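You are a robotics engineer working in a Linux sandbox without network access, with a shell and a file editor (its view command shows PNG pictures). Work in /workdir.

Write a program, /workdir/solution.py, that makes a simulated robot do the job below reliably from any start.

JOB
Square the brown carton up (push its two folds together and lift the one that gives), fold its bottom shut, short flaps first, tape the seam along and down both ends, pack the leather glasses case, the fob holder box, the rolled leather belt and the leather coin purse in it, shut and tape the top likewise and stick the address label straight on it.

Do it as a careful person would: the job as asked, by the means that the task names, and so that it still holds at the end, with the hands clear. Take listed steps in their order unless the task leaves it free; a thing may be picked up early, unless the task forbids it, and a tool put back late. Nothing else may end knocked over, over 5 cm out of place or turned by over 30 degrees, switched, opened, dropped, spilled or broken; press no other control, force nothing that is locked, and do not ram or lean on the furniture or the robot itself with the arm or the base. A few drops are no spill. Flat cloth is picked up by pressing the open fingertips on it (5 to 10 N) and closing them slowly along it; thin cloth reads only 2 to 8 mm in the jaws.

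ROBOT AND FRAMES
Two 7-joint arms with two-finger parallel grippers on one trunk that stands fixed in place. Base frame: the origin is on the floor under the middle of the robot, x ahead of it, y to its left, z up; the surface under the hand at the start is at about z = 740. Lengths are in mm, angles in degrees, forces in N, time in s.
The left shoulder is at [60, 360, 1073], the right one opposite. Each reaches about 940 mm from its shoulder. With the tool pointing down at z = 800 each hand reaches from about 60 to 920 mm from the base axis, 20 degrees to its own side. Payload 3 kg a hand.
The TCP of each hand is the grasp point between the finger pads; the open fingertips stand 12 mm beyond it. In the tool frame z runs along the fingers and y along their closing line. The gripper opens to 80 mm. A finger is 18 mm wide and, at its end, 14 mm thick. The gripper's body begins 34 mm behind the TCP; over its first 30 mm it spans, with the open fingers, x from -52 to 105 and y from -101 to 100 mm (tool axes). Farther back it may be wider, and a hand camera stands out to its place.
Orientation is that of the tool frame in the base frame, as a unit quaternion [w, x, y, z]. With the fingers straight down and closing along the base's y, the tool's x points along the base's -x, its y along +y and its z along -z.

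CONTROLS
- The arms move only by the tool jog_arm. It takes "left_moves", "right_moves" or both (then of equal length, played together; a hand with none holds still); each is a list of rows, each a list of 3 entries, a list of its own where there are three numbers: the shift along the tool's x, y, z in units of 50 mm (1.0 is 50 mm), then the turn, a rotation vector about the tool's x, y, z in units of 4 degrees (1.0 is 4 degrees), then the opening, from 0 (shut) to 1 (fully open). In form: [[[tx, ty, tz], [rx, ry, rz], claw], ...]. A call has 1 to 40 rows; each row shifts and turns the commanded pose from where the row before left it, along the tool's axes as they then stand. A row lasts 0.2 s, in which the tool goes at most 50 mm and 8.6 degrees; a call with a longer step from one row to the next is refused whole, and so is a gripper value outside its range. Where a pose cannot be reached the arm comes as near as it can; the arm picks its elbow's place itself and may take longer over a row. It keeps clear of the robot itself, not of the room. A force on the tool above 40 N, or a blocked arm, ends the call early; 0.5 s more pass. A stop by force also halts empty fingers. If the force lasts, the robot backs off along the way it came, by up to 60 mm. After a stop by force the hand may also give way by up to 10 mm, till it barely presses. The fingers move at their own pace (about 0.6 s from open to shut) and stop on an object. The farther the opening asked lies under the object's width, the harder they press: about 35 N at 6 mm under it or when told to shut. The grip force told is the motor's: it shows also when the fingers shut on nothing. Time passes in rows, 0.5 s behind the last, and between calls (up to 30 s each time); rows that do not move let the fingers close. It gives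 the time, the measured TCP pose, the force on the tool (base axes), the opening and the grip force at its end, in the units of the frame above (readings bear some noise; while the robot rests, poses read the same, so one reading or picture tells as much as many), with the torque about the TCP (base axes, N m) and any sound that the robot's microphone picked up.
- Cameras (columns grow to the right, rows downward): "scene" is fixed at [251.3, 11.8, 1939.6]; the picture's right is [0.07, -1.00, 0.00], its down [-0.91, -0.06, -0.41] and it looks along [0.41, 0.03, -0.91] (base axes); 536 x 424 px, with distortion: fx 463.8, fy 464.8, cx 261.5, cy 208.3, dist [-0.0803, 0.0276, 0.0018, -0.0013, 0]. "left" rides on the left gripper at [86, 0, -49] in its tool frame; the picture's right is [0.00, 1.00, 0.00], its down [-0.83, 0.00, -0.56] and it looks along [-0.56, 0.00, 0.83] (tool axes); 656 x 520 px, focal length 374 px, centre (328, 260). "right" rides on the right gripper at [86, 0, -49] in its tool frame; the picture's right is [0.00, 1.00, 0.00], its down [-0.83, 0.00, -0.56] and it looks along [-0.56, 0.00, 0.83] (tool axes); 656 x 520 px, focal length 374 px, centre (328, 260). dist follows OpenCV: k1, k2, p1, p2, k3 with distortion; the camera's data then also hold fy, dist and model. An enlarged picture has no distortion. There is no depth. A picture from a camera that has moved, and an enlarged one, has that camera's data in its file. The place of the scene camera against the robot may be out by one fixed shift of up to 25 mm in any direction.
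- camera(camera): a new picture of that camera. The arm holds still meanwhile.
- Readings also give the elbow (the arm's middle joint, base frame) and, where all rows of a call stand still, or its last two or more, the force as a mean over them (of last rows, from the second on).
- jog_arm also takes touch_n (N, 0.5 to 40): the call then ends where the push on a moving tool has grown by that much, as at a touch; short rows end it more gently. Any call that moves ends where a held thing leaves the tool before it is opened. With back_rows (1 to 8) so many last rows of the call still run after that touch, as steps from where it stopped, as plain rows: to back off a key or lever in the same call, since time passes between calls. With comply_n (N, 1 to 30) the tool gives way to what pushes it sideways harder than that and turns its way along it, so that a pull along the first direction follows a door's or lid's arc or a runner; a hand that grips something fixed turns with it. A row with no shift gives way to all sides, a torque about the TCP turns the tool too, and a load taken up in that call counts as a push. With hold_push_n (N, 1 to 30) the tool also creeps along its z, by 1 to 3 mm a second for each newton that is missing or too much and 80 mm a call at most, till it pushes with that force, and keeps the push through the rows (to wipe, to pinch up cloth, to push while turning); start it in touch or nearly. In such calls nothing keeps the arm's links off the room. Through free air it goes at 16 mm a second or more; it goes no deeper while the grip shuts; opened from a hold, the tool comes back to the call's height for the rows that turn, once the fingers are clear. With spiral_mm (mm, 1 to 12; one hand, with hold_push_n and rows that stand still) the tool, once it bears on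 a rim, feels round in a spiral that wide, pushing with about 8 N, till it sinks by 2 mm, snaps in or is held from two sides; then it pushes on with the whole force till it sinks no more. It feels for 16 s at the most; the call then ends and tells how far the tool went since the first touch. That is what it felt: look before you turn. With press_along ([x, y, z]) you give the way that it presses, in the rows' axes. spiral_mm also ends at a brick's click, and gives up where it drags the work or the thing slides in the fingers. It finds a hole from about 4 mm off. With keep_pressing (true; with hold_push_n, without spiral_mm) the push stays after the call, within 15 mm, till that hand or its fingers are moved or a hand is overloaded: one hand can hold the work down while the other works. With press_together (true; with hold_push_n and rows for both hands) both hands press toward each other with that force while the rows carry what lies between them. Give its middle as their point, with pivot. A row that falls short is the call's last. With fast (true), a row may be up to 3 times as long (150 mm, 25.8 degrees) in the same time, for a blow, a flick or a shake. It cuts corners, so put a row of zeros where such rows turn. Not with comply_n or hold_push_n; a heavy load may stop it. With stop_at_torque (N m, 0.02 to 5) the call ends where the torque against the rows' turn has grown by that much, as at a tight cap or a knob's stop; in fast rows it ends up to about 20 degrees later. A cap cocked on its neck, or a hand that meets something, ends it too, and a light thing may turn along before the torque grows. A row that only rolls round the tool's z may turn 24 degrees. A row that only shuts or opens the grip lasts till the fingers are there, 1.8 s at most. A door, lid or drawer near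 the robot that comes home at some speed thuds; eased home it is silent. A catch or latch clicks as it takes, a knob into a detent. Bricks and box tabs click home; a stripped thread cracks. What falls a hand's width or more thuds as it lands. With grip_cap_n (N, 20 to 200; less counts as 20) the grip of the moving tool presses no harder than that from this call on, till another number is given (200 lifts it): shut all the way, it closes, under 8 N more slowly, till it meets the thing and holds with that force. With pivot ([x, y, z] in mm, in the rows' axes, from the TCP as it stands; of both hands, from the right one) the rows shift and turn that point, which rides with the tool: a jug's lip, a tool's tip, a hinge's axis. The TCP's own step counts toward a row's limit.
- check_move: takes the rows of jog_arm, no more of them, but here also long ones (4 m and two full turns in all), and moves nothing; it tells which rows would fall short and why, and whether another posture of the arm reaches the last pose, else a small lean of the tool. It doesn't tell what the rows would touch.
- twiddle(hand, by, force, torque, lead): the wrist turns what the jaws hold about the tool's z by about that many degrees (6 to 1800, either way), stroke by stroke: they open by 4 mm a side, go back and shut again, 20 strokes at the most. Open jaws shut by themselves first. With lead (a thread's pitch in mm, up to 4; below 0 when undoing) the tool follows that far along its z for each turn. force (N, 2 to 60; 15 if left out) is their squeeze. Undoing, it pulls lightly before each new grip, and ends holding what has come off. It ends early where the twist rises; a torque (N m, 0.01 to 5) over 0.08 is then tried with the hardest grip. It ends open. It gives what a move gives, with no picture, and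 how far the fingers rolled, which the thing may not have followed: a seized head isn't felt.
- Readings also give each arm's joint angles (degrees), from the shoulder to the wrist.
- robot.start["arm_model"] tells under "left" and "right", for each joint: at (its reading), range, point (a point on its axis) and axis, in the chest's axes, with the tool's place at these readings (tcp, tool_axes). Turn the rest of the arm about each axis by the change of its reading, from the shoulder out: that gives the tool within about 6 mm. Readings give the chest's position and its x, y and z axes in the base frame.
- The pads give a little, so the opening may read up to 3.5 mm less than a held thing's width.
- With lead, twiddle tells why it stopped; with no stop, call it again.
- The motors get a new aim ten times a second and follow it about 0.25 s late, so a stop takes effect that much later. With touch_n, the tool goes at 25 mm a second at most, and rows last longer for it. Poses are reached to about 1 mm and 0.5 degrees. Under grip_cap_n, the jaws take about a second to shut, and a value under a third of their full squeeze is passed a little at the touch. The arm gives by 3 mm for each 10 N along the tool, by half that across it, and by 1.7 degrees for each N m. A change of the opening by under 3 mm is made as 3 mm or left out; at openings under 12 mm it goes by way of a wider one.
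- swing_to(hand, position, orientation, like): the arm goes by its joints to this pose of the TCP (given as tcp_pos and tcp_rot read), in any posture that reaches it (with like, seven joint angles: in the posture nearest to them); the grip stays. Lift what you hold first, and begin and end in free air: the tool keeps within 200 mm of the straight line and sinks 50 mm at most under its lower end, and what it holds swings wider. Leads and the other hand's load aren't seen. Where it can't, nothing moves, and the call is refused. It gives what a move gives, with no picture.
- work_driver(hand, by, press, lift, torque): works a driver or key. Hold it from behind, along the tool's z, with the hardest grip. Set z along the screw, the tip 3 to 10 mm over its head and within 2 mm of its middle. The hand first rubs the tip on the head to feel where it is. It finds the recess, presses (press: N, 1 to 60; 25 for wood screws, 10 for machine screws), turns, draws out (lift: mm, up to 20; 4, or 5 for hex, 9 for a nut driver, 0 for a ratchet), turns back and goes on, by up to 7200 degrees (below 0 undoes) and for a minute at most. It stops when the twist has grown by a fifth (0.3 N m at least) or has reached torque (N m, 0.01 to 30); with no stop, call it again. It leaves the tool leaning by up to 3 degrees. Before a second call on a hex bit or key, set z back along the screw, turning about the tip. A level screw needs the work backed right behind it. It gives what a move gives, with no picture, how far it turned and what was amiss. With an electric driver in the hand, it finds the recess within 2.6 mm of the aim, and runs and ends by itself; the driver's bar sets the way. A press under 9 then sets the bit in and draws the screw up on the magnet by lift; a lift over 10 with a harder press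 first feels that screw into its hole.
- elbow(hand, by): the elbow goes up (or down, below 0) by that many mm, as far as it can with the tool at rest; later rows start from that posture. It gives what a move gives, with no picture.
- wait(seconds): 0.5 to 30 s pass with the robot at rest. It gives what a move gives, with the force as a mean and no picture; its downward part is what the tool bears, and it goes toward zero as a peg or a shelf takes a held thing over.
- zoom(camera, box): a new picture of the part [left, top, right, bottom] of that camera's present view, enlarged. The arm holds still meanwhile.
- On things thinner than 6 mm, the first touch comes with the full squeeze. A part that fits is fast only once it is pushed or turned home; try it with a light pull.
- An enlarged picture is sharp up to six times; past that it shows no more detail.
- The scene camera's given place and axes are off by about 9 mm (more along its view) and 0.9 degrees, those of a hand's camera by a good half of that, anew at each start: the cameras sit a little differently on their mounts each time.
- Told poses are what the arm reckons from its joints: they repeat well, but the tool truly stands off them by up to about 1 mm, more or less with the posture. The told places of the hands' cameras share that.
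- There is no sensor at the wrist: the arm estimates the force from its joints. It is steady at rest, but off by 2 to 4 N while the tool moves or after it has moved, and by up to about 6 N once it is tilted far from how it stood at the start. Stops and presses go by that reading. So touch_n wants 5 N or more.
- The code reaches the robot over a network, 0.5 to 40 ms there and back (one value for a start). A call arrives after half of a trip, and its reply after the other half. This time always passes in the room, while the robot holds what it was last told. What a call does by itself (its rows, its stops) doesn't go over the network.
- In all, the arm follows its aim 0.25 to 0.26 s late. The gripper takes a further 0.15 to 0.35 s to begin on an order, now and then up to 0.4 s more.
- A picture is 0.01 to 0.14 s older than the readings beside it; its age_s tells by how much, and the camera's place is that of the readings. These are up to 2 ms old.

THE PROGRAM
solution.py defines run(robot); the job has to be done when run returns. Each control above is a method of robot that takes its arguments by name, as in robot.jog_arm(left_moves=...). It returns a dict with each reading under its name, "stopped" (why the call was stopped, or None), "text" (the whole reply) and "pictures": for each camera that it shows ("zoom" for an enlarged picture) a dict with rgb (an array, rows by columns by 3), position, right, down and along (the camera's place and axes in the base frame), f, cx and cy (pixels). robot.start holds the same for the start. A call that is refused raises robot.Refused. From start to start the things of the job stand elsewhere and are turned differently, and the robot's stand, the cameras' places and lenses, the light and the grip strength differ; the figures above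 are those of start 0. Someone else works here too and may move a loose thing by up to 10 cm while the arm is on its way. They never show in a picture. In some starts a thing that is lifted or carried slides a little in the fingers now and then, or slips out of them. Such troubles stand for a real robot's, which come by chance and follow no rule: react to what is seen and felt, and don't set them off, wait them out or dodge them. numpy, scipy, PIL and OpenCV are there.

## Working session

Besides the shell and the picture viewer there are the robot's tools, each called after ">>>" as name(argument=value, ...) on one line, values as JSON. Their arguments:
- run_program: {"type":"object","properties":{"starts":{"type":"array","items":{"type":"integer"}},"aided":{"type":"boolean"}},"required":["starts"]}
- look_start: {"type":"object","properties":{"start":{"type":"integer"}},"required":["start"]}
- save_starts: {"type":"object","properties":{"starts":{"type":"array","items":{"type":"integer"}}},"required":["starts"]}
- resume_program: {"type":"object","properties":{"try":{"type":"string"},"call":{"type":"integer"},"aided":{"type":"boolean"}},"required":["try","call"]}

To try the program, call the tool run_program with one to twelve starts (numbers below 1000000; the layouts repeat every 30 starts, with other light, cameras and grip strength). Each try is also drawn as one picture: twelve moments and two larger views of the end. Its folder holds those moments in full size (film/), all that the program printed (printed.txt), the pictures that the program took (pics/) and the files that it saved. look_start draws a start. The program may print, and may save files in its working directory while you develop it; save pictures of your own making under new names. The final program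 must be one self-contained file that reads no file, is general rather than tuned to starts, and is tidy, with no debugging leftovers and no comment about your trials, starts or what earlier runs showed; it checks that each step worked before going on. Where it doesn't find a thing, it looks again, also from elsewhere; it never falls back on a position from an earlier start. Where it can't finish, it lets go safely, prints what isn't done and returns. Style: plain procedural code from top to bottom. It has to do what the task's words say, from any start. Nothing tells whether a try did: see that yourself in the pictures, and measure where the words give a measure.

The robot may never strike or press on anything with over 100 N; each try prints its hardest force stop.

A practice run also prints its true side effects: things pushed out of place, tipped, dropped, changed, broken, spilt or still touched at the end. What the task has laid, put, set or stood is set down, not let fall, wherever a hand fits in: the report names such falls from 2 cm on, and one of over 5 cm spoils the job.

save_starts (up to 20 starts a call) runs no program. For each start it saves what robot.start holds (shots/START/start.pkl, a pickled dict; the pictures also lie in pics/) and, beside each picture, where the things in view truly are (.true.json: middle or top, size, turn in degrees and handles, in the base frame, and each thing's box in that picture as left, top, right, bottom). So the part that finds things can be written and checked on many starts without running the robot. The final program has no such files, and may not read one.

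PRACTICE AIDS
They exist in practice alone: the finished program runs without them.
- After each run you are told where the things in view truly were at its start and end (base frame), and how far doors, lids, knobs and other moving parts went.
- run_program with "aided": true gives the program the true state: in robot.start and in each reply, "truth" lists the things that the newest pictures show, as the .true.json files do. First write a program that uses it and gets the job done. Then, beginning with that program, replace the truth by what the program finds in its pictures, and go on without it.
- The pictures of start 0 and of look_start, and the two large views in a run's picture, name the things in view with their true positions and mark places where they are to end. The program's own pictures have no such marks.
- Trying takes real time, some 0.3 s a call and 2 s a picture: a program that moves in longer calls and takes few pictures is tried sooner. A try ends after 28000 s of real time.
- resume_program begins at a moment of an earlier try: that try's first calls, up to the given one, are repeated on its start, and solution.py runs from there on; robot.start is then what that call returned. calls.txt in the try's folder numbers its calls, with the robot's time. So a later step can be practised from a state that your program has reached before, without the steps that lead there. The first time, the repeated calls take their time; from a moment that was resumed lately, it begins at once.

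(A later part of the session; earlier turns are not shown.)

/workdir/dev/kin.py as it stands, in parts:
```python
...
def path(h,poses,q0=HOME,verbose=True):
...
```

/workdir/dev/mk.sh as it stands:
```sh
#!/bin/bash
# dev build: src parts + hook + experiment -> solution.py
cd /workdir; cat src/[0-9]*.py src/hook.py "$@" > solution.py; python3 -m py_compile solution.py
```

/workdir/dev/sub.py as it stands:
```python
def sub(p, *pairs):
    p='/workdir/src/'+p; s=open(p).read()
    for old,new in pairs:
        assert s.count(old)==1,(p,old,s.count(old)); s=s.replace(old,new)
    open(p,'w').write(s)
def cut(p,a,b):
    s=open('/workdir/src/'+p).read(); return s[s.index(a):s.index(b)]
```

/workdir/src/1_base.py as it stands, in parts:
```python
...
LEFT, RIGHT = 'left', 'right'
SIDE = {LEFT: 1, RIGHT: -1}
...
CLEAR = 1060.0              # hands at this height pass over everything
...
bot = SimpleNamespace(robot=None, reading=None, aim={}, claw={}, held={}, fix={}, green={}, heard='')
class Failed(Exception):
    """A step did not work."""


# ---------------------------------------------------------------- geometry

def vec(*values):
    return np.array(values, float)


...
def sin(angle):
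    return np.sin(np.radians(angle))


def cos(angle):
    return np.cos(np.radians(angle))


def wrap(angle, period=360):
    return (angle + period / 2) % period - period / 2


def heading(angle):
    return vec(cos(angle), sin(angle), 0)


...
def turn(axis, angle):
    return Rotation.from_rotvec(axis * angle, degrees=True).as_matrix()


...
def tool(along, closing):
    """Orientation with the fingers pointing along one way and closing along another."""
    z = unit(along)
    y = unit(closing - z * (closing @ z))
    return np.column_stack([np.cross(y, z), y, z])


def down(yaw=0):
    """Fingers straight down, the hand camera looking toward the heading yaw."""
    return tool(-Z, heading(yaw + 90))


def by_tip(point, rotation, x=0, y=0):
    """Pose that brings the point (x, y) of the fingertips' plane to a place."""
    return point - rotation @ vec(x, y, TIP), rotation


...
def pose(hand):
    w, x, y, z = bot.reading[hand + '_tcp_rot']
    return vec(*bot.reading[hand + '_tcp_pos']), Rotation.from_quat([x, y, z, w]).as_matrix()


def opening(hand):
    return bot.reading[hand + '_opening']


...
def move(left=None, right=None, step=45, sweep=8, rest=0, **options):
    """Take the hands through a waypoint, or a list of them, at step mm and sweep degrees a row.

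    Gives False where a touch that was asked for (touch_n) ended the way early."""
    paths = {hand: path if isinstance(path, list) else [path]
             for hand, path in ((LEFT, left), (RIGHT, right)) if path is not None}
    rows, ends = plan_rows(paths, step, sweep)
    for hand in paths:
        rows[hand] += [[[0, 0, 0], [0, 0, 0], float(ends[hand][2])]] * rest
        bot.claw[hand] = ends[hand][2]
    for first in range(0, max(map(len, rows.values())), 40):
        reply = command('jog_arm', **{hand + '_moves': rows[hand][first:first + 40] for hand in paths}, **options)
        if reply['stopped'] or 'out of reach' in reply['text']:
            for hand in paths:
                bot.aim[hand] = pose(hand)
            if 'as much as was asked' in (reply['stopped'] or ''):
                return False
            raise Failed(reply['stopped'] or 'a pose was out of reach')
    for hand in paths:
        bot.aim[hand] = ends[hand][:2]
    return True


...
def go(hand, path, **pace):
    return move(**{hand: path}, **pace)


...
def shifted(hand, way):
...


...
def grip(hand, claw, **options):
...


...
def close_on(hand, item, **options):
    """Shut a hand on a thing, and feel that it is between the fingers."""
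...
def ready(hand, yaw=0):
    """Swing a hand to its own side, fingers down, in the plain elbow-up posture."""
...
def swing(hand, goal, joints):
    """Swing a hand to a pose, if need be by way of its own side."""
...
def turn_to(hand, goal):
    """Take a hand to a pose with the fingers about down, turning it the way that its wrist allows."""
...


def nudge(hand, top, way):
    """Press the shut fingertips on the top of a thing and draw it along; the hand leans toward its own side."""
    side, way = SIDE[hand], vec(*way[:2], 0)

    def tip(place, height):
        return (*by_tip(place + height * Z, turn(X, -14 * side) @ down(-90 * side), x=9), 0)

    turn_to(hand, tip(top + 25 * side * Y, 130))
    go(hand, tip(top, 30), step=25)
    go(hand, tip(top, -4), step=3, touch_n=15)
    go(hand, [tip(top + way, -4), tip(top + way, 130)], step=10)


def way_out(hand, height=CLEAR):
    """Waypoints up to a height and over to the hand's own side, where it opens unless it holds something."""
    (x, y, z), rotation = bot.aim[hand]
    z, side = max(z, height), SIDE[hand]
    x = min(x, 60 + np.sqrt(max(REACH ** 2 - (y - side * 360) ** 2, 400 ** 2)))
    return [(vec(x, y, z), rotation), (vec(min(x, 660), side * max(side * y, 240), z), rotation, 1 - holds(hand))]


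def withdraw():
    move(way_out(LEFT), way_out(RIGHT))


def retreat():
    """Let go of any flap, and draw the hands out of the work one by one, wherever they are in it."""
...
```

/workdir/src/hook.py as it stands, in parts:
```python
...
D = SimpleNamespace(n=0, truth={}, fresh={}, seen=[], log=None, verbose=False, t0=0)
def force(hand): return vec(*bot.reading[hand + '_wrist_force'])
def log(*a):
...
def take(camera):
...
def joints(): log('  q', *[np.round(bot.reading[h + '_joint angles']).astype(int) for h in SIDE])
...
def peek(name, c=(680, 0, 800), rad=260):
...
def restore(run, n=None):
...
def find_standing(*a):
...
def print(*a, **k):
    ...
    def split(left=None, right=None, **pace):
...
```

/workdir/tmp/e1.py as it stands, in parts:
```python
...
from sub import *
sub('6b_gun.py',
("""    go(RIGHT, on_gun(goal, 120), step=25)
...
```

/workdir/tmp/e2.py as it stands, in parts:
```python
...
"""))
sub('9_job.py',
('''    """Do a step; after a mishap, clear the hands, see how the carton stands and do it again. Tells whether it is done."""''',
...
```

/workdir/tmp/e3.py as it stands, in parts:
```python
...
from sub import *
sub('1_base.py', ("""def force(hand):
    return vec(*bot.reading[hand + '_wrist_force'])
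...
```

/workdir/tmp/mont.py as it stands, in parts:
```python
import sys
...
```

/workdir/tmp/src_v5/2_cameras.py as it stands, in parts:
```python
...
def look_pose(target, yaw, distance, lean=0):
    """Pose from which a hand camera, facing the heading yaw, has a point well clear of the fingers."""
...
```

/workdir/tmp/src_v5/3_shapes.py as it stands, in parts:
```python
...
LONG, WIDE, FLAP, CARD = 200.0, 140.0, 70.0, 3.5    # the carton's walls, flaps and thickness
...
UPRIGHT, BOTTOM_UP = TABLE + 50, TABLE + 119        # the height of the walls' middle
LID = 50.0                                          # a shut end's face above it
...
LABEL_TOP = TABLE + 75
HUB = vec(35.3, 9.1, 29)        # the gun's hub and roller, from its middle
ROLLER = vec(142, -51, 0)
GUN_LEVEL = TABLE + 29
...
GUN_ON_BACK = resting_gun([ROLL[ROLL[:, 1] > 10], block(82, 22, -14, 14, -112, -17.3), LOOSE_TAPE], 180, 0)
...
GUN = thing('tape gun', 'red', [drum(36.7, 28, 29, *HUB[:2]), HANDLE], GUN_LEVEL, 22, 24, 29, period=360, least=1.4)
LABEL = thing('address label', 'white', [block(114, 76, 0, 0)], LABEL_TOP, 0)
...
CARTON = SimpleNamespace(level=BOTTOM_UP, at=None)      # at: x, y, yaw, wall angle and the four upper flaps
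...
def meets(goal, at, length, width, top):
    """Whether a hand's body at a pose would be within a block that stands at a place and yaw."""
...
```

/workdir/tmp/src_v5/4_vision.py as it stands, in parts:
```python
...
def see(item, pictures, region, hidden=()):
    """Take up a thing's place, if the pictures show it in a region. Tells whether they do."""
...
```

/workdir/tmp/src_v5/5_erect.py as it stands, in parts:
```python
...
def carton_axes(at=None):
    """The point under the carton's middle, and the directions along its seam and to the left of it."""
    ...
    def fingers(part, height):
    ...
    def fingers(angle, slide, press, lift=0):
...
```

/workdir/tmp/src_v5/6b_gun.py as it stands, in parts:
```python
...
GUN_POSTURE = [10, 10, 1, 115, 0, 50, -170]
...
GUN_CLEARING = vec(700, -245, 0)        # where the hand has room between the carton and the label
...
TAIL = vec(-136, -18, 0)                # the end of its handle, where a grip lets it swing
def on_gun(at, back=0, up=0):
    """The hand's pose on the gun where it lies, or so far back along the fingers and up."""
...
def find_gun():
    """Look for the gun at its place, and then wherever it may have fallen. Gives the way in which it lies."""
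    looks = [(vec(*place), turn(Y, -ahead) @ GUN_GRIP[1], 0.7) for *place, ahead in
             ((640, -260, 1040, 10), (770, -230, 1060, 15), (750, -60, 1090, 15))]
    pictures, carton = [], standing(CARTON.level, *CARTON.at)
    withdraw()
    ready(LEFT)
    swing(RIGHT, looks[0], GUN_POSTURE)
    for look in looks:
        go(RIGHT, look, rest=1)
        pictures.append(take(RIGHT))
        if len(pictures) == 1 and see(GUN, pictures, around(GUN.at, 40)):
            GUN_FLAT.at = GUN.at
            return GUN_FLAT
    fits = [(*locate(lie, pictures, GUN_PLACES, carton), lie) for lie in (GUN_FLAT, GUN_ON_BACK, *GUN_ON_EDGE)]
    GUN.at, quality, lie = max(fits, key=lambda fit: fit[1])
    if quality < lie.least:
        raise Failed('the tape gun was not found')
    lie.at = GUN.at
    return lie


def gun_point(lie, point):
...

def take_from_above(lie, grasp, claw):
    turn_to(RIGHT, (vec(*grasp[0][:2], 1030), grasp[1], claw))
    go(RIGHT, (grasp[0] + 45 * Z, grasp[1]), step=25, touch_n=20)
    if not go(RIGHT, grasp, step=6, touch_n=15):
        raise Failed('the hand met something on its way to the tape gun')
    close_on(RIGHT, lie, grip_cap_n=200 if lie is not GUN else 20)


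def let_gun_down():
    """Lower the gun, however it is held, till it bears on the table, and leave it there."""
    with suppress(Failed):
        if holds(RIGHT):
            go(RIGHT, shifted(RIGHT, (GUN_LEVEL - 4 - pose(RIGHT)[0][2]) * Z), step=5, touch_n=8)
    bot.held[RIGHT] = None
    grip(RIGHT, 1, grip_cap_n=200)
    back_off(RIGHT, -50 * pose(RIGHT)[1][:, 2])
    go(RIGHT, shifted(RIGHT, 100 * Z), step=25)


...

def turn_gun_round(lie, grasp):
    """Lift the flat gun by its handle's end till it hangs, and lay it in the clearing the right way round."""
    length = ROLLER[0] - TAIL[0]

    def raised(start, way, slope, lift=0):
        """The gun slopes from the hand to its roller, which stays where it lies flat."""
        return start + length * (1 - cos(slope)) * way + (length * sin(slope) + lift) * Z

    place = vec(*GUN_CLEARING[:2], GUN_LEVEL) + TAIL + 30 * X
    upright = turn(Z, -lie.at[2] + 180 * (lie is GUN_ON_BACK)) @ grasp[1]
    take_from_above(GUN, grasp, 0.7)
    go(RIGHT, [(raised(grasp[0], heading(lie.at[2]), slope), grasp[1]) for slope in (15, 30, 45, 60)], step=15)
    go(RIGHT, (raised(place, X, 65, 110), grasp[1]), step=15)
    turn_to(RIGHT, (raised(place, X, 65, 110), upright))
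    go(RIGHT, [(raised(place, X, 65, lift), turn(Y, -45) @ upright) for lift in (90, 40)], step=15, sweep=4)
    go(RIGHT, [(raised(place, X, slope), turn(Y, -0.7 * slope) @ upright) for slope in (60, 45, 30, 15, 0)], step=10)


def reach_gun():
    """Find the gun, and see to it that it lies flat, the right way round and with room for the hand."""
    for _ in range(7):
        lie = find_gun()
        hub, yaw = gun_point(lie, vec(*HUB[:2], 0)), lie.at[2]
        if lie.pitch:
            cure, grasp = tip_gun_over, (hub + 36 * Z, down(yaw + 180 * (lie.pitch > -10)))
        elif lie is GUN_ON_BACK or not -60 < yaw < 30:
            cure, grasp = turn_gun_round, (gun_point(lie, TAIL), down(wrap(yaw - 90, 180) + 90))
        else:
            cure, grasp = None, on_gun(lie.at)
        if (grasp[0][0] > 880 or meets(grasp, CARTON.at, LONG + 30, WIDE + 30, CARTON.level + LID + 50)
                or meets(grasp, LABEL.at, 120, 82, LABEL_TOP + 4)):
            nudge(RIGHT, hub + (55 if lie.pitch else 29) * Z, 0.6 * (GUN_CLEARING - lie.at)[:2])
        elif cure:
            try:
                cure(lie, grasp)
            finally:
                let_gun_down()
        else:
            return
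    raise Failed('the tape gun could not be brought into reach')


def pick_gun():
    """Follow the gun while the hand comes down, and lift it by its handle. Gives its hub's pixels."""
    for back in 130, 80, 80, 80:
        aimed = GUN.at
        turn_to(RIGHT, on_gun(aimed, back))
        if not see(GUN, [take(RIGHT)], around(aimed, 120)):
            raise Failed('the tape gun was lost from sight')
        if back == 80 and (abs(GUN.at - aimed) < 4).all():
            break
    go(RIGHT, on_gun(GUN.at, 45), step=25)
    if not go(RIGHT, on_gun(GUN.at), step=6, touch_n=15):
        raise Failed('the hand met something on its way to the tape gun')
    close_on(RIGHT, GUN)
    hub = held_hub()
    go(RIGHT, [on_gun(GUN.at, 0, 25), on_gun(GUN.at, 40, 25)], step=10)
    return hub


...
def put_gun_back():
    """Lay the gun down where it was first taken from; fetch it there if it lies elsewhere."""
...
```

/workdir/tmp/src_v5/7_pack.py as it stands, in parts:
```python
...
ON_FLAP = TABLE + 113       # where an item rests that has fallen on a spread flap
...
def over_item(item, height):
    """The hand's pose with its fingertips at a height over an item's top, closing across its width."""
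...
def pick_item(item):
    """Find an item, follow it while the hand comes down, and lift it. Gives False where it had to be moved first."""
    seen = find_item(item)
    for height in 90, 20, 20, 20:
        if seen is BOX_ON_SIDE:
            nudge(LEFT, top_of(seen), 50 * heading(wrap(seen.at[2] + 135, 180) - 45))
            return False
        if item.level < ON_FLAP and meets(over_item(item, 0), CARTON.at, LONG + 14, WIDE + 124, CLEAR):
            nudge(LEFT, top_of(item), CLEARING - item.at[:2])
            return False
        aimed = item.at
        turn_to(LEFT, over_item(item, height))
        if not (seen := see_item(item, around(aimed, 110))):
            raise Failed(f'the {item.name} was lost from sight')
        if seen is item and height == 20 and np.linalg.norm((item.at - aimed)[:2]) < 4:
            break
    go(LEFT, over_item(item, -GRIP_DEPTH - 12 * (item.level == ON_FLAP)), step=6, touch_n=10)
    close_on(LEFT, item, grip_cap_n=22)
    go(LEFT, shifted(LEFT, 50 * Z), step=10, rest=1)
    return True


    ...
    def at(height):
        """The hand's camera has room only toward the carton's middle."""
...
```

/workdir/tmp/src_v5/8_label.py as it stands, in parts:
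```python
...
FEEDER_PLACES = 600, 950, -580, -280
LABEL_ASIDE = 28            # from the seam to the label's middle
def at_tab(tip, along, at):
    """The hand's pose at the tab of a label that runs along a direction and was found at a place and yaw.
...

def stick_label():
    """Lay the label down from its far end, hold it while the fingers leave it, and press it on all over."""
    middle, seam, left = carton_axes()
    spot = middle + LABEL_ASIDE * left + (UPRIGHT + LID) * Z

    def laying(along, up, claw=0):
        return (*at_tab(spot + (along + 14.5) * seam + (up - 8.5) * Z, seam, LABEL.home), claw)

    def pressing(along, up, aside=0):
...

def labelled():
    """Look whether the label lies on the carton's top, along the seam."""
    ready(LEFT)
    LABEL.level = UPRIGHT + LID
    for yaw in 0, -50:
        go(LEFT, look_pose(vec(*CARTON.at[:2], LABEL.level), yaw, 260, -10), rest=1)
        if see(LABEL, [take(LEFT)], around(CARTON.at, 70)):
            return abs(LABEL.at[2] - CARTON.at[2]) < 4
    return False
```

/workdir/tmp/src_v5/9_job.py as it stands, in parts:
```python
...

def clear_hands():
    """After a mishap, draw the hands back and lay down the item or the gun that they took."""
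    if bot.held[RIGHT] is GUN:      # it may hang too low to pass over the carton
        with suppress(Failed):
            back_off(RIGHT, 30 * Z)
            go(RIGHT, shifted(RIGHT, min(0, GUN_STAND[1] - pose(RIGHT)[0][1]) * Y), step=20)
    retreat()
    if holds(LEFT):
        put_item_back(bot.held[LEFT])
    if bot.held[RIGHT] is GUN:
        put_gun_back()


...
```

```bash
cd /workdir; for r in 115_start1{0,2,4,5,6,7,8,9} 115_start2{0,1}; do echo $r; grep -E 'stick_label|peel_label' runs/$r/log.txt | cut -c1-120 | grep -v 'e(.* -\?[0-9])XX' | head -4; grep -E 'see.*address' runs/$r/log.txt | tail -1; done
```

```text
115_start10
461 stick_label:1446 l (695 -5 854) e(1 0 7) F(-3 4 13) o28 
465 stick_label:1452 l (668 -5 854) e(-1 0 6) F(-5 5 13) o28 
466 stick_label:1452 l (645 -6 854) e(-1 -0 7) F(-5 4 13) o29 
467 stick_label:1452 l (622 -7 854) e(-1 -1 6) F(-6 5 15) o29 
  see 477 address label [661.8  -0.4   1.2] q1.8 err [0.8 2.6 0.2]
115_start12
379 peel_label:1419 r (713 -418 841) e(2 1 3) F(3 -2 10) o1 
380 peel_label:1420 r (713 -418 841) e(2 1 3) F(3 -2 10) o1 
389 stick_label:1446 l (694 -8 854) e(1 -1 7) F(-1 -0 11) o28 
393 stick_label:1452 l (668 -8 854) e(-0 -1 6) F(-4 0 14) o28 
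  see 405 address label [657.3  -9.3   0.9] q1.9 err [ 0.3 -0.3 -0.1]
115_start14
393 stick_label:1446 l (697 -8 854) e(1 -0 8) F(-1 4 15) o28 
397 stick_label:1452 l (671 -8 854) e(-1 -1 6) F(-4 1 13) o28 
398 stick_label:1452 l (648 -8 854) e(-1 -1 6) F(-6 5 18) o28 
399 stick_label:1452 l (624 -8 854) e(-1 -1 6) F(-7 2 19) o28 
  see 409 address label [654.7  -8.8  -0.6] q1.9 err [0.7 1.2 0.4]
115_start15
379 peel_label:1419 r (758 -407 841) e(1 -0 3) F(3 -1 4) o1 
380 peel_label:1420 r (758 -407 841) e(1 -0 3) F(3 -1 4) o1 
393 stick_label:1446 l (694 -12 854) e(1 -1 7) F(-4 -0 16) o28 
397 stick_label:1452 l (668 -12 854) e(0 -1 6) F(-4 5 16) o28 
  see 409 address label [653.8 -10.8   0.6] q1.9 err [-1.2  0.2  0.6]
115_start16
406 stick_label:1446 l (697 -9 855) e(1 -0 8) F(-2 4 15) o28 
410 stick_label:1452 l (671 -8 855) e(0 -0 7) F(-5 2 15) o28 
411 stick_label:1452 l (648 -9 855) e(-1 -1 7) F(-6 3 16) o28 
412 stick_label:1452 l (625 -9 854) e(-1 -1 7) F(-5 2 16) o28 
  see 422 address label [654.7  -5.7   0.5] q1.8 err [1.7 0.3 0.5]
115_start17
442 peel_label:1419 r (705 -386 843) e(-1 0 5) F(-7 4 10) o0 
443 peel_label:1420 r (705 -386 843) e(-1 0 5) F(-7 4 10) o0 
452 stick_label:1446 l (691 -10 854) e(1 -0 7) F(-1 3 14) o28 
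456 stick_label:1452 l (664 -9 854) e(-1 0 6) F(-5 3 15) o29 
  see 468 address label [649.4  -7.9  -0.4] q1.9 err [-0.6  1.1 -0.4]
115_start18
392 peel_label:1419 r (749 -442 842) e(2 1 4) F(4 2 6) o0 
393 peel_label:1420 r (748 -442 842) e(2 1 4) F(4 2 6) o0 
402 stick_label:1446 l (688 -8 854) e(1 -0 7) F(-4 2 12) o28 
406 stick_label:1452 l (662 -8 854) e(-0 -1 6) F(-4 0 12) o28 
  see 418 address label [650.9  -8.8   0.8] q1.9 err [-0.1  1.2 -0.2]
115_start19
529 peel_label:1419 r (755 -418 841) e(3 1 4) F(4 -1 6) o0 
530 peel_label:1420 r (755 -418 841) e(2 1 4) F(4 -0 6) o0 
543 stick_label:1446 l (695 -8 854) e(1 -1 7) F(-6 1 15) o28 
547 stick_label:1452 l (669 -8 854) e(0 -1 7) F(-6 2 13) o28 
  see 559 address label [655.3  -1.6  -0.2] q1.7 err [0.3 2.4 0.8]
115_start20
406 stick_label:1446 l (690 -9 854) e(0 0 7) F(-4 4 12) o28 
410 stick_label:1452 l (664 -10 854) e(-0 -0 6) F(-6 3 12) o28 
411 stick_label:1452 l (640 -10 854) e(-1 -0 6) F(-6 2 14) o28 
412 stick_label:1452 l (617 -10 854) e(-1 -0 6) F(-7 3 13) o28 
  see 422 address label [644.9 -10.1   1.2] q1.8 err [-0.1 -1.1  0.2]
115_start21
402 peel_label:1419 r (700 -475 841) e(2 0 4) F(7 -0 10) o1 
403 peel_label:1420 r (700 -475 841) e(2 0 4) F(7 -0 10) o1 
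412 stick_label:1446 l (687 -12 855) e(1 0 8) F(-2 4 12) o28 
416 stick_label:1452 l (661 -12 855) e(-0 0 7) F(-5 3 12) o28 
  see 428 address label [655.3 -15.5   1.4] q1.9 err [-0.7 -1.5  0.4]
```

View /workdir/runs/129_start63/film.png

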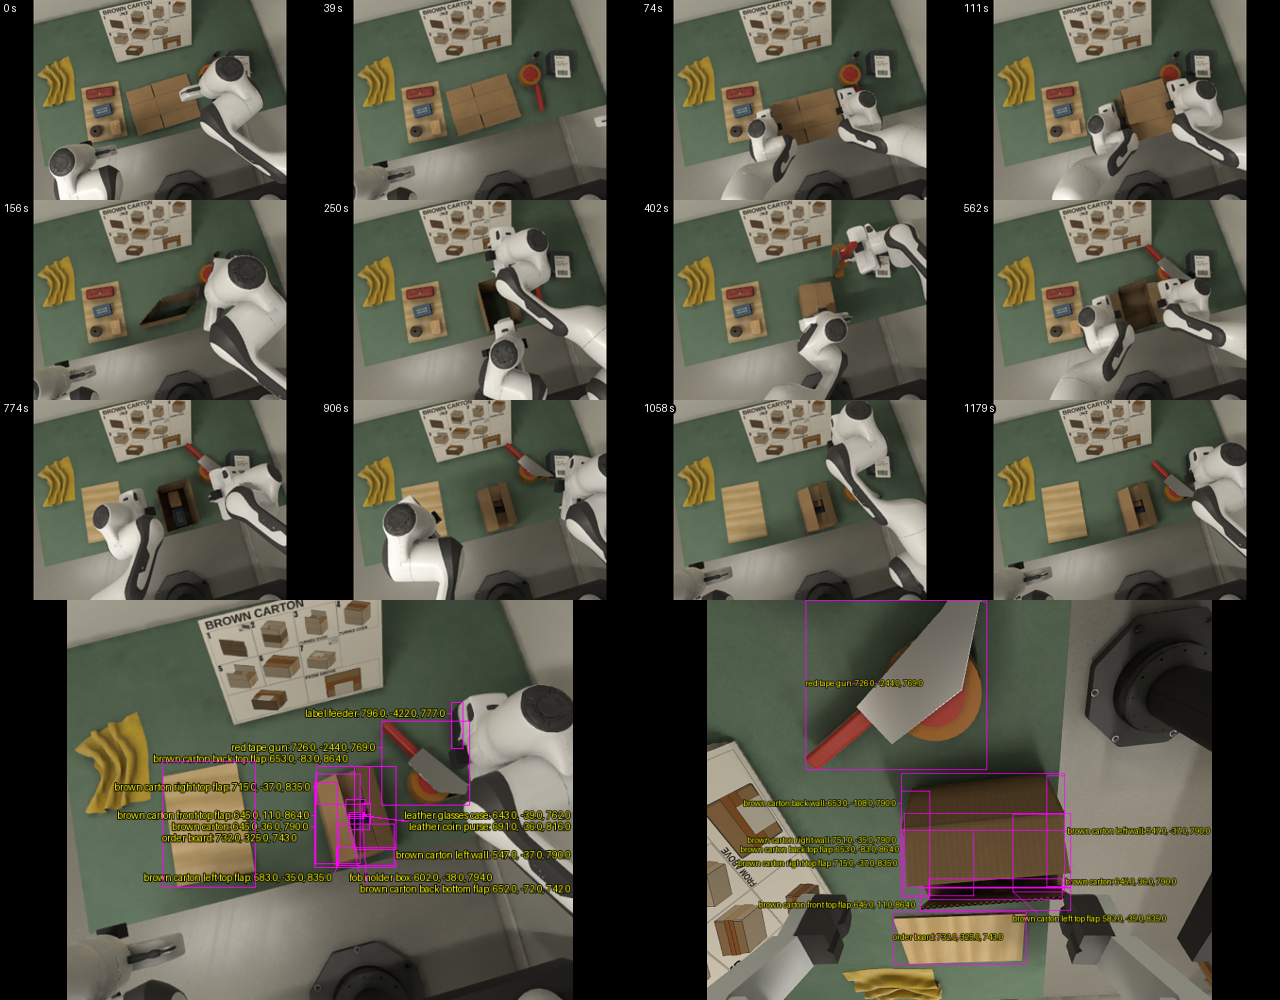

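```bash
cd /workdir; awk '{printf "%s %s %s; ", $1, $2, substr($4,1,3)}' runs/129_start63/calls.txt | cut -c1700-4400; echo; ls runs/129_start63/pics | grep png | tr '\n' ' ' | cut -c500-2200
```

```text
 126 279.3 jog; 127 283.3 jog; 128 313.9 wai; 129 315.0 jog; 130 319.4 jog; 131 322.9 jog; 132 326.9 jog; 133 357.4 wai; 134 360.9 jog; 135 362.7 jog; 136 364.9 swi; 137 367.1 swi; 138 367.1 cam; 139 367.1 cam; 140 369.2 jog; 141 371.1 swi; 142 374.1 swi; 143 375.4 jog; 144 375.4 cam; 145 378.1 jog; 146 378.1 cam; 147 380.5 jog; 148 380.6 cam; 149 381.6 jog; 150 383.9 jog; 151 385.9 jog; 152 385.9 cam; 153 388.1 jog; 154 393.6 jog; 155 396.8 jog; 156 401.5 jog; 157 403.9 jog; 158 403.9 cam; 159 406.7 jog; 160 413.0 jog; 161 418.8 jog; 162 420.5 jog; 163 429.1 jog; 164 431.2 jog; 165 439.8 jog; 166 440.9 jog; 167 442.6 jog; 168 449.1 jog; 169 451.2 jog; 170 453.8 jog; 171 456.6 swi; 172 459.5 jog; 173 464.4 jog; 174 466.5 jog; 175 467.6 jog; 176 468.4 jog; 177 469.7 jog; 178 470.7 jog; 179 472.4 jog; 180 473.4 jog; 181 474.5 jog; 182 475.9 jog; 183 476.8 jog; 184 478.2 jog; 185 480.8 jog; 186 482.5 jog; 187 484.9 swi; 188 487.7 swi; 189 487.8 cam; 190 487.8 cam; 191 490.0 jog; 192 493.4 swi; 193 495.4 jog; 194 495.4 cam; 195 497.3 jog; 196 499.1 swi; 197 502.0 jog; 198 502.1 cam; 199 504.5 swi; 200 509.2 swi; 201 513.0 swi; 202 516.8 swi; 203 517.7 jog; 204 521.7 jog; 205 523.0 jog; 206 524.6 jog; 207 526.5 jog; 208 533.5 jog; 209 535.8 jog; 210 538.0 jog; 211 539.3 jog; 212 541.4 jog; 213 543.9 jog; 214 546.7 swi; 215 549.6 swi; 216 549.6 cam; 217 549.7 cam; 218 552.6 jog; 219 555.4 jog; 220 556.9 jog; 221 562.1 jog; 222 565.0 jog; 223 567.7 jog; 224 570.0 swi; 225 572.0 swi; 226 572.0 cam; 227 572.1 cam; 228 574.7 swi; 229 577.5 swi; 230 580.2 jog; 231 580.2 cam; 232 583.9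 jog; 233 583.9 cam; 234 585.1 jog; 235 585.1 cam; 236 587.2 jog; 237 588.7 jog; 238 589.9 jog; 239 591.2 jog; 240 594.3 jog; 241 595.7 jog; 242 596.6 jog; 243 597.6 jog; 244 599.6 swi; 245 601.4 swi; 246 601.5 cam; 247 601.5 cam; 248 604.7 swi; 249 607.5 swi; 250 613.2 jog; 251 613.2 cam; 252 618.9 jog; 253 618.9 cam; 254 622.1 jog; 255 622.2 cam; 256 623.4 jog; 257 623.5 cam; 258 625.5 jog; 259 627.7 jog; 260 629.5 jog; 261 631.4 jog; 262 634.6 jog; 263 637.1 jog; 264 643.3 jog; 265 645.6 jog; 266 648.4 jog; 267 648.4 cam; 268 650.0 swi; 269 653.7 swi; 270 656.5 jog; 271 656.5 cam; 272 659.9 jog; 273 659.9 cam; 274 661.1 jog; 275 661.2 cam; 276 663.9 jog; 277 665.5 jog; 278 667.2 jog; 279 669.2 jog; 280 672.3 jog; 281 675.2 jog; 282 681.4 jog; 283 683.5 jog; 284 686.3 jog; 285 686.3 cam; 286 687.1 swi; 287 690.7 swi; 288 692.7 jog; 289 692.7 cam; 290 695.9 jog; 291 695.9 cam; 292 697.1 jog; 293 697.2 cam; 294 698.5 jog; 295 698.5 cam; 296 699.7 jog; 297 699.8 cam; 298 701.7 jog; 299 703.7 jog; 300 705.4 jog; 301 707.4 jog; 302 710.5 jog; 303 713.0 jog; 304 719.2 jog; 305 721.8 jog; 

ng 229_right.png 233_right.png 237_left.png 257_left.png 258_right.png 268_left.png 269_right.png 273_left.png 275_left.png 277_left.png 289_left.png 290_right.png 294_left.png 296_left.png 298_left.png 300_left.png 311_left.png 315_left.png 317_left.png 320_left.png 330_left.png 334_left.png 336_left.png 339_left.png 341_left.png 343_left.png 353_left.png 357_left.png 359_left.png 362_left.png 372_left.png 376_left.png 377_right.png 386_left.png 387_right.png 415_left.png 416_right.png 422_right.png 424_right.png 426_right.png 435_right.png 437_right.png 439_right.png 449_right.png 451_right.png 453_right.png 464_left.png 465_right.png 470_right.png 472_right.png 474_right.png 486_left.png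 487_right.png 492_right.png 494_right.png 496_right.png 507_left.png 508_right.png 513_right.png 515_right.png 517_right.png 529_left.png 530_right.png 535_right.png 537_right.png 539_right.png 550_left.png 551_right.png 556_right.png 558_right.png 560_right.png 572_left.png 573_right.png 578_right.png 580_right.png 582_right.png 593_left.png 594_right.png 599_right.png 601_right.png 603_right.png 
```

```bash
cd /workdir; cat > dev/x8.py <<'EOF'
def tell(tag):
    take(RIGHT); t = D.truth.get('red tape gun', {}); log('G', tag, 'red tape gun' in D.seen, t.get('centre'), t.get('yaw'), t.get('tilt'), 'tcp', pose(RIGHT)[0], 'o', opening(RIGHT), 'F', force(RIGHT), 'T', bot.reading['right_torque'], 'gf', bot.reading['right_gripper_force'])
def main():
    restore('115_start19', 126)
    go(RIGHT, shifted(RIGHT, 20 * Z)); ready(RIGHT); go(RIGHT, look_pose(vec(770, -420, LABEL_TOP), 0, 300), rest=1); see(LABEL, [take(RIGHT)], FEEDER_PLACES)
    lie = find_gun()
    g = gun_point(lie, vec(-85, -18, 0)), down(lie.at[2])
    take_from_above(GUN, g, 0.7); grip(RIGHT, 0, grip_cap_n=200); tell('gripped')
    go(RIGHT, (g[0] + 60 * Z, g[1]), step=10, rest=3); tell('up60')
    go(RIGHT, (g[0] + 160 * Z, g[1]), step=20, rest=10); tell('up160'); peek('g1', c=(730, -250, 850))
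    let_gun_down(); tell('down')
    lie = find_gun()
    g = gun_point(lie, TAIL), down(lie.at[2])
    take_from_above(GUN, g, 0.7); tell('gripped')
    for s in 15, 30, 45, 60, 75:
        go(RIGHT, (g[0] + 278 * (1 - cos(s)) * heading(lie.at[2]) + 278 * sin(s) * Z, g[1]), step=15, rest=2); tell(s)
    go(RIGHT, shifted(RIGHT, 60 * Z - 100 * X), step=15, rest=10); tell('free'); peek('g2', c=(730, -250, 850))
    p = bot.aim[RIGHT][0]
    for a in 20, 40, 60:
        go(RIGHT, (p, turn(Y, a) @ g[1]), sweep=4, rest=2); tell('pitch %d' % a); joints()
    peek('g3', c=(730, -250, 850))
EOF
dev/mk.sh dev/x8.py
```

```text
(no output)
```

>>> resume_program(try="115_start19", call=126, aided=true)

```text
start 19: the program ran to its end; ended at 436 s after 53 calls; force stops 0; side effects: tape gun is still touched; picture: runs/130_start19/film.png
truly, at the start (base frame, mm): brown carton middle [728.0, 50.0, 742.0], turned -124.0 degrees; leather glasses case middle [834.0, 346.0, 761.0], turned -93.0 degrees; brown carton inside top [693.0, 73.0, 813.0], turned -124.0 degrees; fob holder box middle [739.0, 346.0, 763.0], turned -86.0 degrees; rolled leather belt middle [644.0, 395.0, 760.0], turned 120.0 degrees; leather coin purse middle [647.0, 295.0, 757.0], turned -2.0 degrees; address label middle [797.0, -409.0, 815.0], turned -80.0 degrees; brown carton right bottom flap middle [567.0, -47.0, 744.0], turned to -0.0 degrees (shut 90.0, open 0.0); brown carton back bottom flap middle [580.0, -20.0, 751.0], turned to 0.0 degrees (shut 90.0, open 0.0); brown carton right wall middle [633.0, -92.0, 744.0], turned to 2.0 degrees (shut 90.0, open 0.0); order board middle [739.0, 346.0, 743.0], turned -90.0 degrees; brown carton back wall middle [650.0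, -67.0, 751.0], turned to 178.0 degrees (shut 90.0, open 0.0)
truly, at the end (base frame, mm): brown carton middle [655.0, 36.0, 859.0], turned 176.0 degrees; leather glasses case middle [834.0, 346.0, 761.0], turned -93.0 degrees; brown carton inside top [650.0, -36.0, 901.0], turned 176.0 degrees; fob holder box middle [739.0, 346.0, 763.0], turned -86.0 degrees; rolled leather belt middle [644.0, 395.0, 760.0], turned 120.0 degrees; leather coin purse middle [647.0, 295.0, 757.0], turned -2.0 degrees; address label middle [797.0, -409.0, 815.0], turned -80.0 degrees; red tape gun middle [696.0, -251.0, 955.0], turned -179.0 degrees; brown carton back bottom flap middle [641.0, -78.0, 929.0], turned to 52.7 degrees (shut 90.0, open 0.0); brown carton back wall middle [639.0, -107.0, 859.0], turned to 92.6 degrees (shut 90.0, open 0.0); brown carton left bottom flap middle [713.0, -38.0, 904.0], turned to 88.6 degrees (shut 90.0, open 0.0); brown carton front bottom flap middle [653.0, 8.0, 929.0], turned to 52.8 degrees (shut 90.0, open 0.0); brown carton left wall middle [748.0, -43.0, 859.0], turned to 87.4 degrees (shut 90.0, open 0.0); brown carton right bottom flap middle [580.0, -32.0, 904.0], turned to 88.6 degrees (shut 90.0, open 0.0); label feeder middle [823.0, -405.0, 777.0], turned -80.0 degrees; brown carton back top flap middle [639.0, -106.0, 775.0], turned to 1.1 degrees (shut 90.0, open 0.0)
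truly, parts that move: brown carton right bottom flap turns from 90 (shut) to 0 (open) degrees: -0 at the start, -0 to 88.6 on the way, 88.6 at the end; brown carton back bottom flap turns from 90 (shut) to 0 (open) degrees: 0 at the start, 0 to 52.7 on the way, 52.7 at the end; brown carton right wall turns from 90 (shut) to 0 (open) degrees: 2 at the start, 2 to 87.4 on the way, 87.4 at the end; brown carton back wall turns from 90 (shut) to 0 (open) degrees: 178 at the start, 92.6 to 178 on the way, 92.6 at the end; brown carton front bottom flap turns from 90 (shut) to 0 (open) degrees: 52.8 at the start, 52.8 to 52.8 on the way, 52.8 at the end; brown carton left bottom flap turns from 90 (shut) to 0 (open) degrees: 88.6 at the start, 88.6 to 88.6 on the way, 88.6 at the end; brown carton back top flap turns from 90 (shut) to 0 (open) degrees: 1.1 at the start, 1.1 to 1.1 on the way, 1.1 at the end; brown carton front top flap turns from 90 (shut) to 0 (open) degrees: 0.7 at the start, 0.7 to 0.7 on the way, 0.7 at the end
```

```bash
cd /workdir; r=$(ls -d runs/* | tail -1); cut -c1-200 $r/log.txt | tail -40; python3 tmp/mont.py tmp/m.png 3 0.7 $r/s_g*.png
```

```text
  see 4 address label [ 798.3 -409.3    9.5] q1.7 err [ 1.3 -0.3 -0.5]
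  see 9 tape gun [ 739.7 -249.6   -0.2] q1.8 err [-0.3  0.4 -0.2]
G gripped True [740.0, -250.0, 769.0] 0.0 0 tcp [ 654.7 -266.8  767.7] o 22.0 F [-0.8 -0.6  1.2] T [-0.04, -0.22, -0.18] gf 21.7
G up60 True [737.0, -250.0, 806.0] 0.0 15 tcp [ 654.6 -267.4  827.6] o 22.0 F [ 0.1  0.7 -2. ] T [0.0, 0.01, 0.03] gf 22.0
G up160 True [722.0, -250.0, 871.0] 0.0 40 tcp [ 654.  -267.1  926.7] o 22.0 F [-0.7  0.  -3.9] T [-0.2, 0.21, -0.03] gf 21.8
  ## 21 g1 @655,36,859 y176.0 t90 bbf=52 bw=92 lbf=88 rbf=88
  ! 22 ["stopped in row 33 (right hand): touch; the commanded pose now lies on the row's line, as far along as the tool got"]
22 let_gun_down:1177 r (656 -268 771) e(0 0 0) F(-0 -2 -1) o22 
G down True [744.0, -250.0, 769.0] 0.0 0 tcp [ 654.7 -267.3  921. ] o 80.0 F [-0.9  0.4  0.9] T [0.04, -0.12, -0.18] gf 0.0
  see 31 tape gun [ 744.4 -250.4   -0.1] q1.8 err [ 0.4 -0.4 -0.1]
G gripped True [744.0, -251.0, 769.0] 0.0 0 tcp [ 608.  -268.   767.4] o 22.0 F [-1.5 -0.1  3.5] T [-0.11, -0.37, 0.08] gf 21.9
G 15 True [750.0, -251.0, 805.0] 0.0 15 tcp [ 617.7 -267.9  839.3] o 22.0 F [-0.7 -1.  -2. ] T [-0.06, -0.04, 0.0] gf 22.0
G 30 True [765.0, -251.0, 838.0] -1.0 30 tcp [ 646.3 -267.8  906.8] o 22.0 F [-0.4 -0.5 -1.7] T [-0.18, 0.03, -0.32] gf 21.9
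G 45 True [787.0, -251.0, 865.0] 0.0 46 tcp [ 689.8 -268.4  964.5] o 22.0 F [-0.9 -0.8 -0.6] T [-0.01, 0.1, -0.16] gf 22.2
G 60 True [813.0, -251.0, 883.0] 0.0 62 tcp [ 747.2 -268.7 1007.5] o 22.0 F [-0.9 -0.1 -2.8] T [-0.14, 0.09, -0.05] gf 22.1
G 75 True [863.0, -251.0, 902.0] 0.0 70 tcp [ 814.7 -268.8 1035.9] o 22.0 F [ 0.  -0.4 -3.4] T [0.08, 0.18, -0.09] gf 22.2
G free True [762.0, -251.0, 962.0] -1.0 71 tcp [ 714.7 -268.4 1096.5] o 22.0 F [ 0.1 -1.  -3.5] T [-0.06, 0.17, 0.04] gf 22.2
  ## 49 g2 @655,36,859 y176.0 t90 bbf=52 bw=92 fbf=52 lbf=88 rbf=88
G pitch 20 True [712.0, -251.0, 954.0] 171.0 91 tcp [ 714.9 -268.6 1096.6] o 22.0 F [-0.7 -0.5 -4.1] T [0.02, -0.14, -0.11] gf 23.0
  q [ -6 -20  -2 143  -1  57  -7] [  4  38   4  58   0 104   8]
  ! 52 ['right hand out of reach, approached as far as the arm can: row 3 (row 3: the arm is stretched; short by 1.0 mm and 3.0 degrees)']
  FAIL main:1875 [  6  55   4  27   0 124   9] [ 715.3 -268.4 1096.4] F [-0.4 -1.1 -4. ]
FAILED a pose was out of reach
  ## 53 fail @655,36,859 y176.0 t90 bbf=52 bw=92 fbf=52 lbf=88 rbf=88
real s 91 robot s 436 calls 53
```

```bash
cd /workdir; cat > dev/seq.py <<'EOF'
import sys
r,a,b=sys.argv[1],int(sys.argv[2]),int(sys.argv[3])
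L=[l.split() for l in open('/workdir/runs/%s/calls.txt'%r) if l[0].isdigit()]
t=0;o=[]
for n,s,_,k,*rest in L:
    if a<=int(n)<=b: o.append(('|%s '%n if int(n)%10==0 else '')+{'jog_arm':'','swing_to':'S','camera':'C','wait':'W'}.get(k,k)+('%.1f'%(float(s)-t) if k=='jog_arm' else ''))
    t=float(s)
print(' '.join(o))
EOF
python3 dev/seq.py 129_start60 28 150; echo; for s in 61 62 63 64 65 66 67 68 69; do grep -m1 wait runs/129_start$s/calls.txt; done | tr '\n' ';'; ls runs/129_start60/pics | grep png | sed -n 13,40p | tr '\n' ' '
```

```text
S 4.4 |30 S S C C 3.1 1.6 1.9 3.5 1.3 3.6 |40 S S C C 3.4 1.1 2.7 3.1 1.8 3.3 |50 3.7 1.7 2.8 S S C C 2.6 1.1 2.5 |60 2.9 1.7 3.3 3.7 1.7 2.3 S S C C |70 2.4 1.7 1.9 1.5 1.4 3.7 S S C C |80 2.6 1.1 2.5 3.1 1.7 3.4 3.6 1.8 2.8 S |90 S C C 2.7 1.1 2.5 3.1 1.7 3.3 3.7 |100 1.7 2.8 S S C C 2.4 1.5 1.9 1.5 |110 1.5 3.0 S S C C 2.5 1.2 2.7 2.9 |120 1.7 3.3 4.8 4.1 1.7 1.3 2.9 1.3 2.6 0.9 |130 S S C C S S 1.3 1.5 1.5 5.7 |140 1.7 1.9 1.3 2.7 S S C C S S |150 S

103 218.6 s wait;93 204.8 s wait;93 208.3 s wait;80 174.1 s wait;80 176.7 s wait;80 179.3 s wait;80 178.8 s wait;80 174.0 s wait;93 202.2 s wait;027_right.png 030_right.png 032_right.png 038_left.png 039_right.png 051_left.png 052_right.png 069_left.png 070_right.png 085_left.png 086_right.png 098_left.png 099_right.png 114_left.png 115_right.png 129_left.png 130_right.png 141_left.png 142_right.png 162_left.png 163_right.png 178_left.png 179_right.png 196_left.png 197_right.png 209_left.png 210_right.png 240_left.png 
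```

```bash
cd /workdir; cat > tmp/e4.py <<'EOF'
import sys; sys.path.insert(0, 'dev')
from sub import *
sub('1_base.py',
('''    """A step did not work."""
''', '''    """A step did not work."""


class Slipped(Failed):
    """A held thing has left the fingers."""
'''),
("""            if 'as much as was asked' in (reply['stopped'] or ''):
                return False
            raise Failed(reply['stopped'] or 'a pose was out of reach')
""", """            reason = reply['stopped'] or 'a pose was out of reach'
            if 'as much as was asked' in reason:
                return False
            raise (Slipped if 'left the tool' in reason else Failed)(reason)
"""),
(cut('1_base.py', 'def nudge(', 'def way_out('), '''def in_reach(hand, goal):
    wrist = goal[0] - 210 * goal[1][:, 2]
    return np.linalg.norm(wrist - vec(60, 360 * SIDE[hand], 1073)) < 785


def nudge(hand, top, way):
    """Press the shut fingertips on the top of a thing and draw it along.

    The hand leans toward its own side, or toward the robot where the thing is far."""
    side, way = SIDE[hand], vec(*way[:2], 0)
    rotation, edge = turn(X, -14 * side) @ down(-90 * side), 9
    if not in_reach(hand, (top + 130 * Z, rotation)):
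        rotation, edge = turn(Y, -14) @ down(180), -9

    def tip(place, height):
        return (*by_tip(place + height * Z, rotation, x=edge), 0)

    turn_to(hand, tip(top - 100 * rotation[:, 2], 30))
    go(hand, tip(top, 30), step=25)
    go(hand, tip(top, -4), step=3, touch_n=15)
    go(hand, [tip(top + way, -4), tip(top + way, 130)], step=10)


'''))
sub('6b_gun.py',
("""    withdraw()
    ready(LEFT)
    swing(RIGHT, looks[0]""", """    ready(LEFT)
    swing(RIGHT, looks[0]"""),
(cut('6b_gun.py', 'def take_from_above(', 'def let_gun_down('), '''def take_from_above(lie, grasp, claw):
    turn_to(RIGHT, (grasp[0] - 60 * grasp[1][:, 2] + (980 - grasp[0][2]) * Z, grasp[1], claw))
    go(RIGHT, (grasp[0] - 45 * grasp[1][:, 2], grasp[1]), step=25, touch_n=20)
    if not go(RIGHT, grasp, step=6, touch_n=15):
        raise Failed('the hand met something on its way to the tape gun')
    close_on(RIGHT, lie, grip_cap_n=200 if lie is not GUN else 20)


'''),
(cut('6b_gun.py', 'def turn_gun_round(', 'def pick_gun('), '''def turn_gun_round(lie, grasp):
    """Lift the flat gun by its handle's end till it hangs, and lay it in the clearing the right way round."""
    length, place = ROLLER[0] - TAIL[0], GUN_CLEARING + TAIL + 30 * X + GUN_LEVEL * Z
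    hanging = tool(-Z, grasp[1][:, 1])
    turned = turn(Z, 180 * (lie is GUN_ON_BACK) - lie.at[2]) @ hanging

    def raised(slope, lift=0):
        """The gun slopes from the hand to its roller, which stays where it is to lie."""
        return place + length * (1 - cos(slope)) * X + (length * sin(slope) + lift) * Z

    take_from_above(GUN, grasp, 0.7)
    go(RIGHT, [shifted(RIGHT, 40 * Z), (raised(65, 90), hanging)], step=15)
    turn_to(RIGHT, (raised(65, 90), turned))
    go(RIGHT, (raised(65, 60), turn(Y, -45) @ turned), step=15, sweep=4)
    go(RIGHT, [(raised(slope), turn(Y, -0.7 * slope) @ turned) for slope in (60, 45, 30, 15, 5)], step=10)


def reach_gun():
    """Find the gun, and see to it that it lies flat, the right way round and with room for the hand."""
    for _ in range(7):
        lie = find_gun()
        hub, yaw = gun_point(lie, vec(*HUB[:2], 0)), lie.at[2]
        if lie.pitch:
            cure, grasp = tip_gun_over, (hub + 36 * Z, down(yaw + 180 * (lie.pitch > -10)))
        elif lie is GUN_ON_BACK or not -60 < yaw < 30:
            outward = wrap(yaw - 45, 180) + 45 + 180
            rotation = turn(heading(outward + 90), 20 * (abs(yaw) > 90)) @ down(outward)
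            cure, grasp = turn_gun_round, (gun_point(lie, TAIL), rotation)
        else:
            cure, grasp = None, on_gun(lie.at)
        if (not in_reach(RIGHT, grasp) or meets(grasp, CARTON.at, LONG + 30, WIDE + 30, CARTON.level + LID + 50)
                or meets(grasp, LABEL.at, 120, 82, LABEL_TOP + 4)):
            nudge(RIGHT, hub + (55 if lie.pitch else 29) * Z, 0.6 * (GUN_CLEARING - lie.at)[:2])
        elif cure:
            try:
                cure(lie, grasp)
            finally:
                let_gun_down()
        else:
            return
        find_standing()
    raise Failed('the tape gun could not be brought into reach')


'''))
sub('7_pack.py',
("""        if item.level < ON_FLAP and meets(over_item(item, 0), CARTON.at, LONG + 14, WIDE + 124, CLEAR):
""", """        beside_carton = item.level < ON_FLAP and meets(over_item(item, 0), CARTON.at, LONG + 14, WIDE + 124, CLEAR)
        if beside_carton or not in_reach(LEFT, over_item(item, 0)):
"""))
sub('8_label.py',
(cut('8_label.py', 'def stick_label(', 'def labelled('), '''def over_label(along, up, aside=0):
    """A point over the label's place on the carton."""
    middle, seam, left = carton_axes()
    return middle + along * seam + (LABEL_ASIDE + aside) * left + (UPRIGHT + LID + up) * Z


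def pressing(along, up, aside=0):
    """The left hand's pose with both fingertips over the label's place."""
    left = carton_axes()[2]
    return (*by_tip(over_label(along, up, aside), turn(left, 15) @ tool(-Z, -left), x=9), 0.35)


def hold_label():
    swing(LEFT, pressing(45, 200, 200), GUN_POSTURE)
    go(LEFT, [pressing(70, 60, 80), pressing(52, 14)], step=25)
    go(LEFT, pressing(48, -7), step=5, rest=1)


def lay_label():
    """Lay the label down from its far end, and hold it there while the fingers leave it.

    Once its glue has taken, it may draw itself out of them."""
    def laying(along, up, claw=0):
        return (*at_tab(over_label(along + 14.5, up - 8.5), carton_axes()[1], LABEL.home), claw)

    ready(LEFT)
    swing(RIGHT, laying(-30, 210), [10, 14, 22, 116, -72, 28, -175])
    go(RIGHT, laying(-10, 120), step=20, rest=2)
    bot.held[RIGHT] = None
    with suppress(Slipped):
        go(RIGHT, [laying(*spot) for spot in ((-10, 97), (-15, 87), (-30, 72), (-42, 52), (-50, 30))], step=4, rest=1)
    hold_label()
    for spot in (-50, 30), (-50, 30), (-70, 30), (-90, 40), (-110, 60):
        with suppress(Slipped):
            go(RIGHT, laying(*spot, 0.3), step=4)
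    go(RIGHT, [(over_label(-100, 90, -90), bot.aim[RIGHT][1]), (over_label(-80, 170, -280), down(180))])


def stick_label():
    """Lay the label on the carton, unless it lies there already, and press it on all over."""
    if bot.held[RIGHT] is LABEL:
        lay_label()
    else:
        ready(RIGHT)
        hold_label()
    for along in 23, 0, -23, -46:
        go(LEFT, [pressing(along + 23, 12), pressing(along, 20), pressing(along, -6)], step=8, rest=1)
    go(LEFT, pressing(-46, 60), step=20)
    find_standing()
    if not labelled():
        raise Failed('the label does not lie straight on the carton')


'''))
sub('9_job.py',
("""    if bot.held[RIGHT] is GUN:
        put_gun_back()
""", """    if bot.held[RIGHT] is GUN:
        put_gun_back()
        retreat()
    for hand in SIDE:
        ready(hand)
"""),
("""        clear_hands()
        withdraw()
""", """        clear_hands()
"""))
EOF
python3 tmp/e4.py; python3 - <<'EOF'
import sys; sys.path.insert(0,'/workdir')
exec(open('/workdir/src/1_base.py').read())
R=tool(X-Z,X+Z); 
p=by_tip(vec(-110+14.5,0,60-8.5),R)[0]; print(p, '-> old next', p+20*Z-90*Y)
for yaw in 180,-150,100,-100,60,0,-70:
    o=wrap(yaw-45,180)+45+180; r=turn(heading(o+90),20*(abs(yaw)>90))@down(o); print(yaw,o,r[:,2].round(2),r[:,0].round(2), r[:,1]@heading(yaw))
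EOF
```

```text
[-103.98528137    0.           59.98528137] -> old next [-103.98528137  -90.           79.98528137]
180 180.0 [ 0.34 -0.   -0.94] [ 0.94 -0.    0.34] 6.123233995736764e-17
-150 210.0 [ 0.3   0.17 -0.94] [0.81 0.47 0.34] -2.701186720846204e-16
100 280.0 [-0.06  0.34 -0.94] [-0.16  0.93  0.34] -4.2369677337714987e-16
-100 260.0 [ 0.06  0.34 -0.94] [0.16 0.93 0.34] 9.564744167902103e-17
60 240.0 [ 0.  0. -1.] [0.5  0.87 0.  ] -3.8459253727671276e-16
0 180.0 [ 0.  0. -1.] [ 1. -0.  0.] -1.8369701987210297e-16
-70 290.0 [ 0.  0. -1.] [-0.34  0.94  0.  ] -9.294885838286581e-17
```

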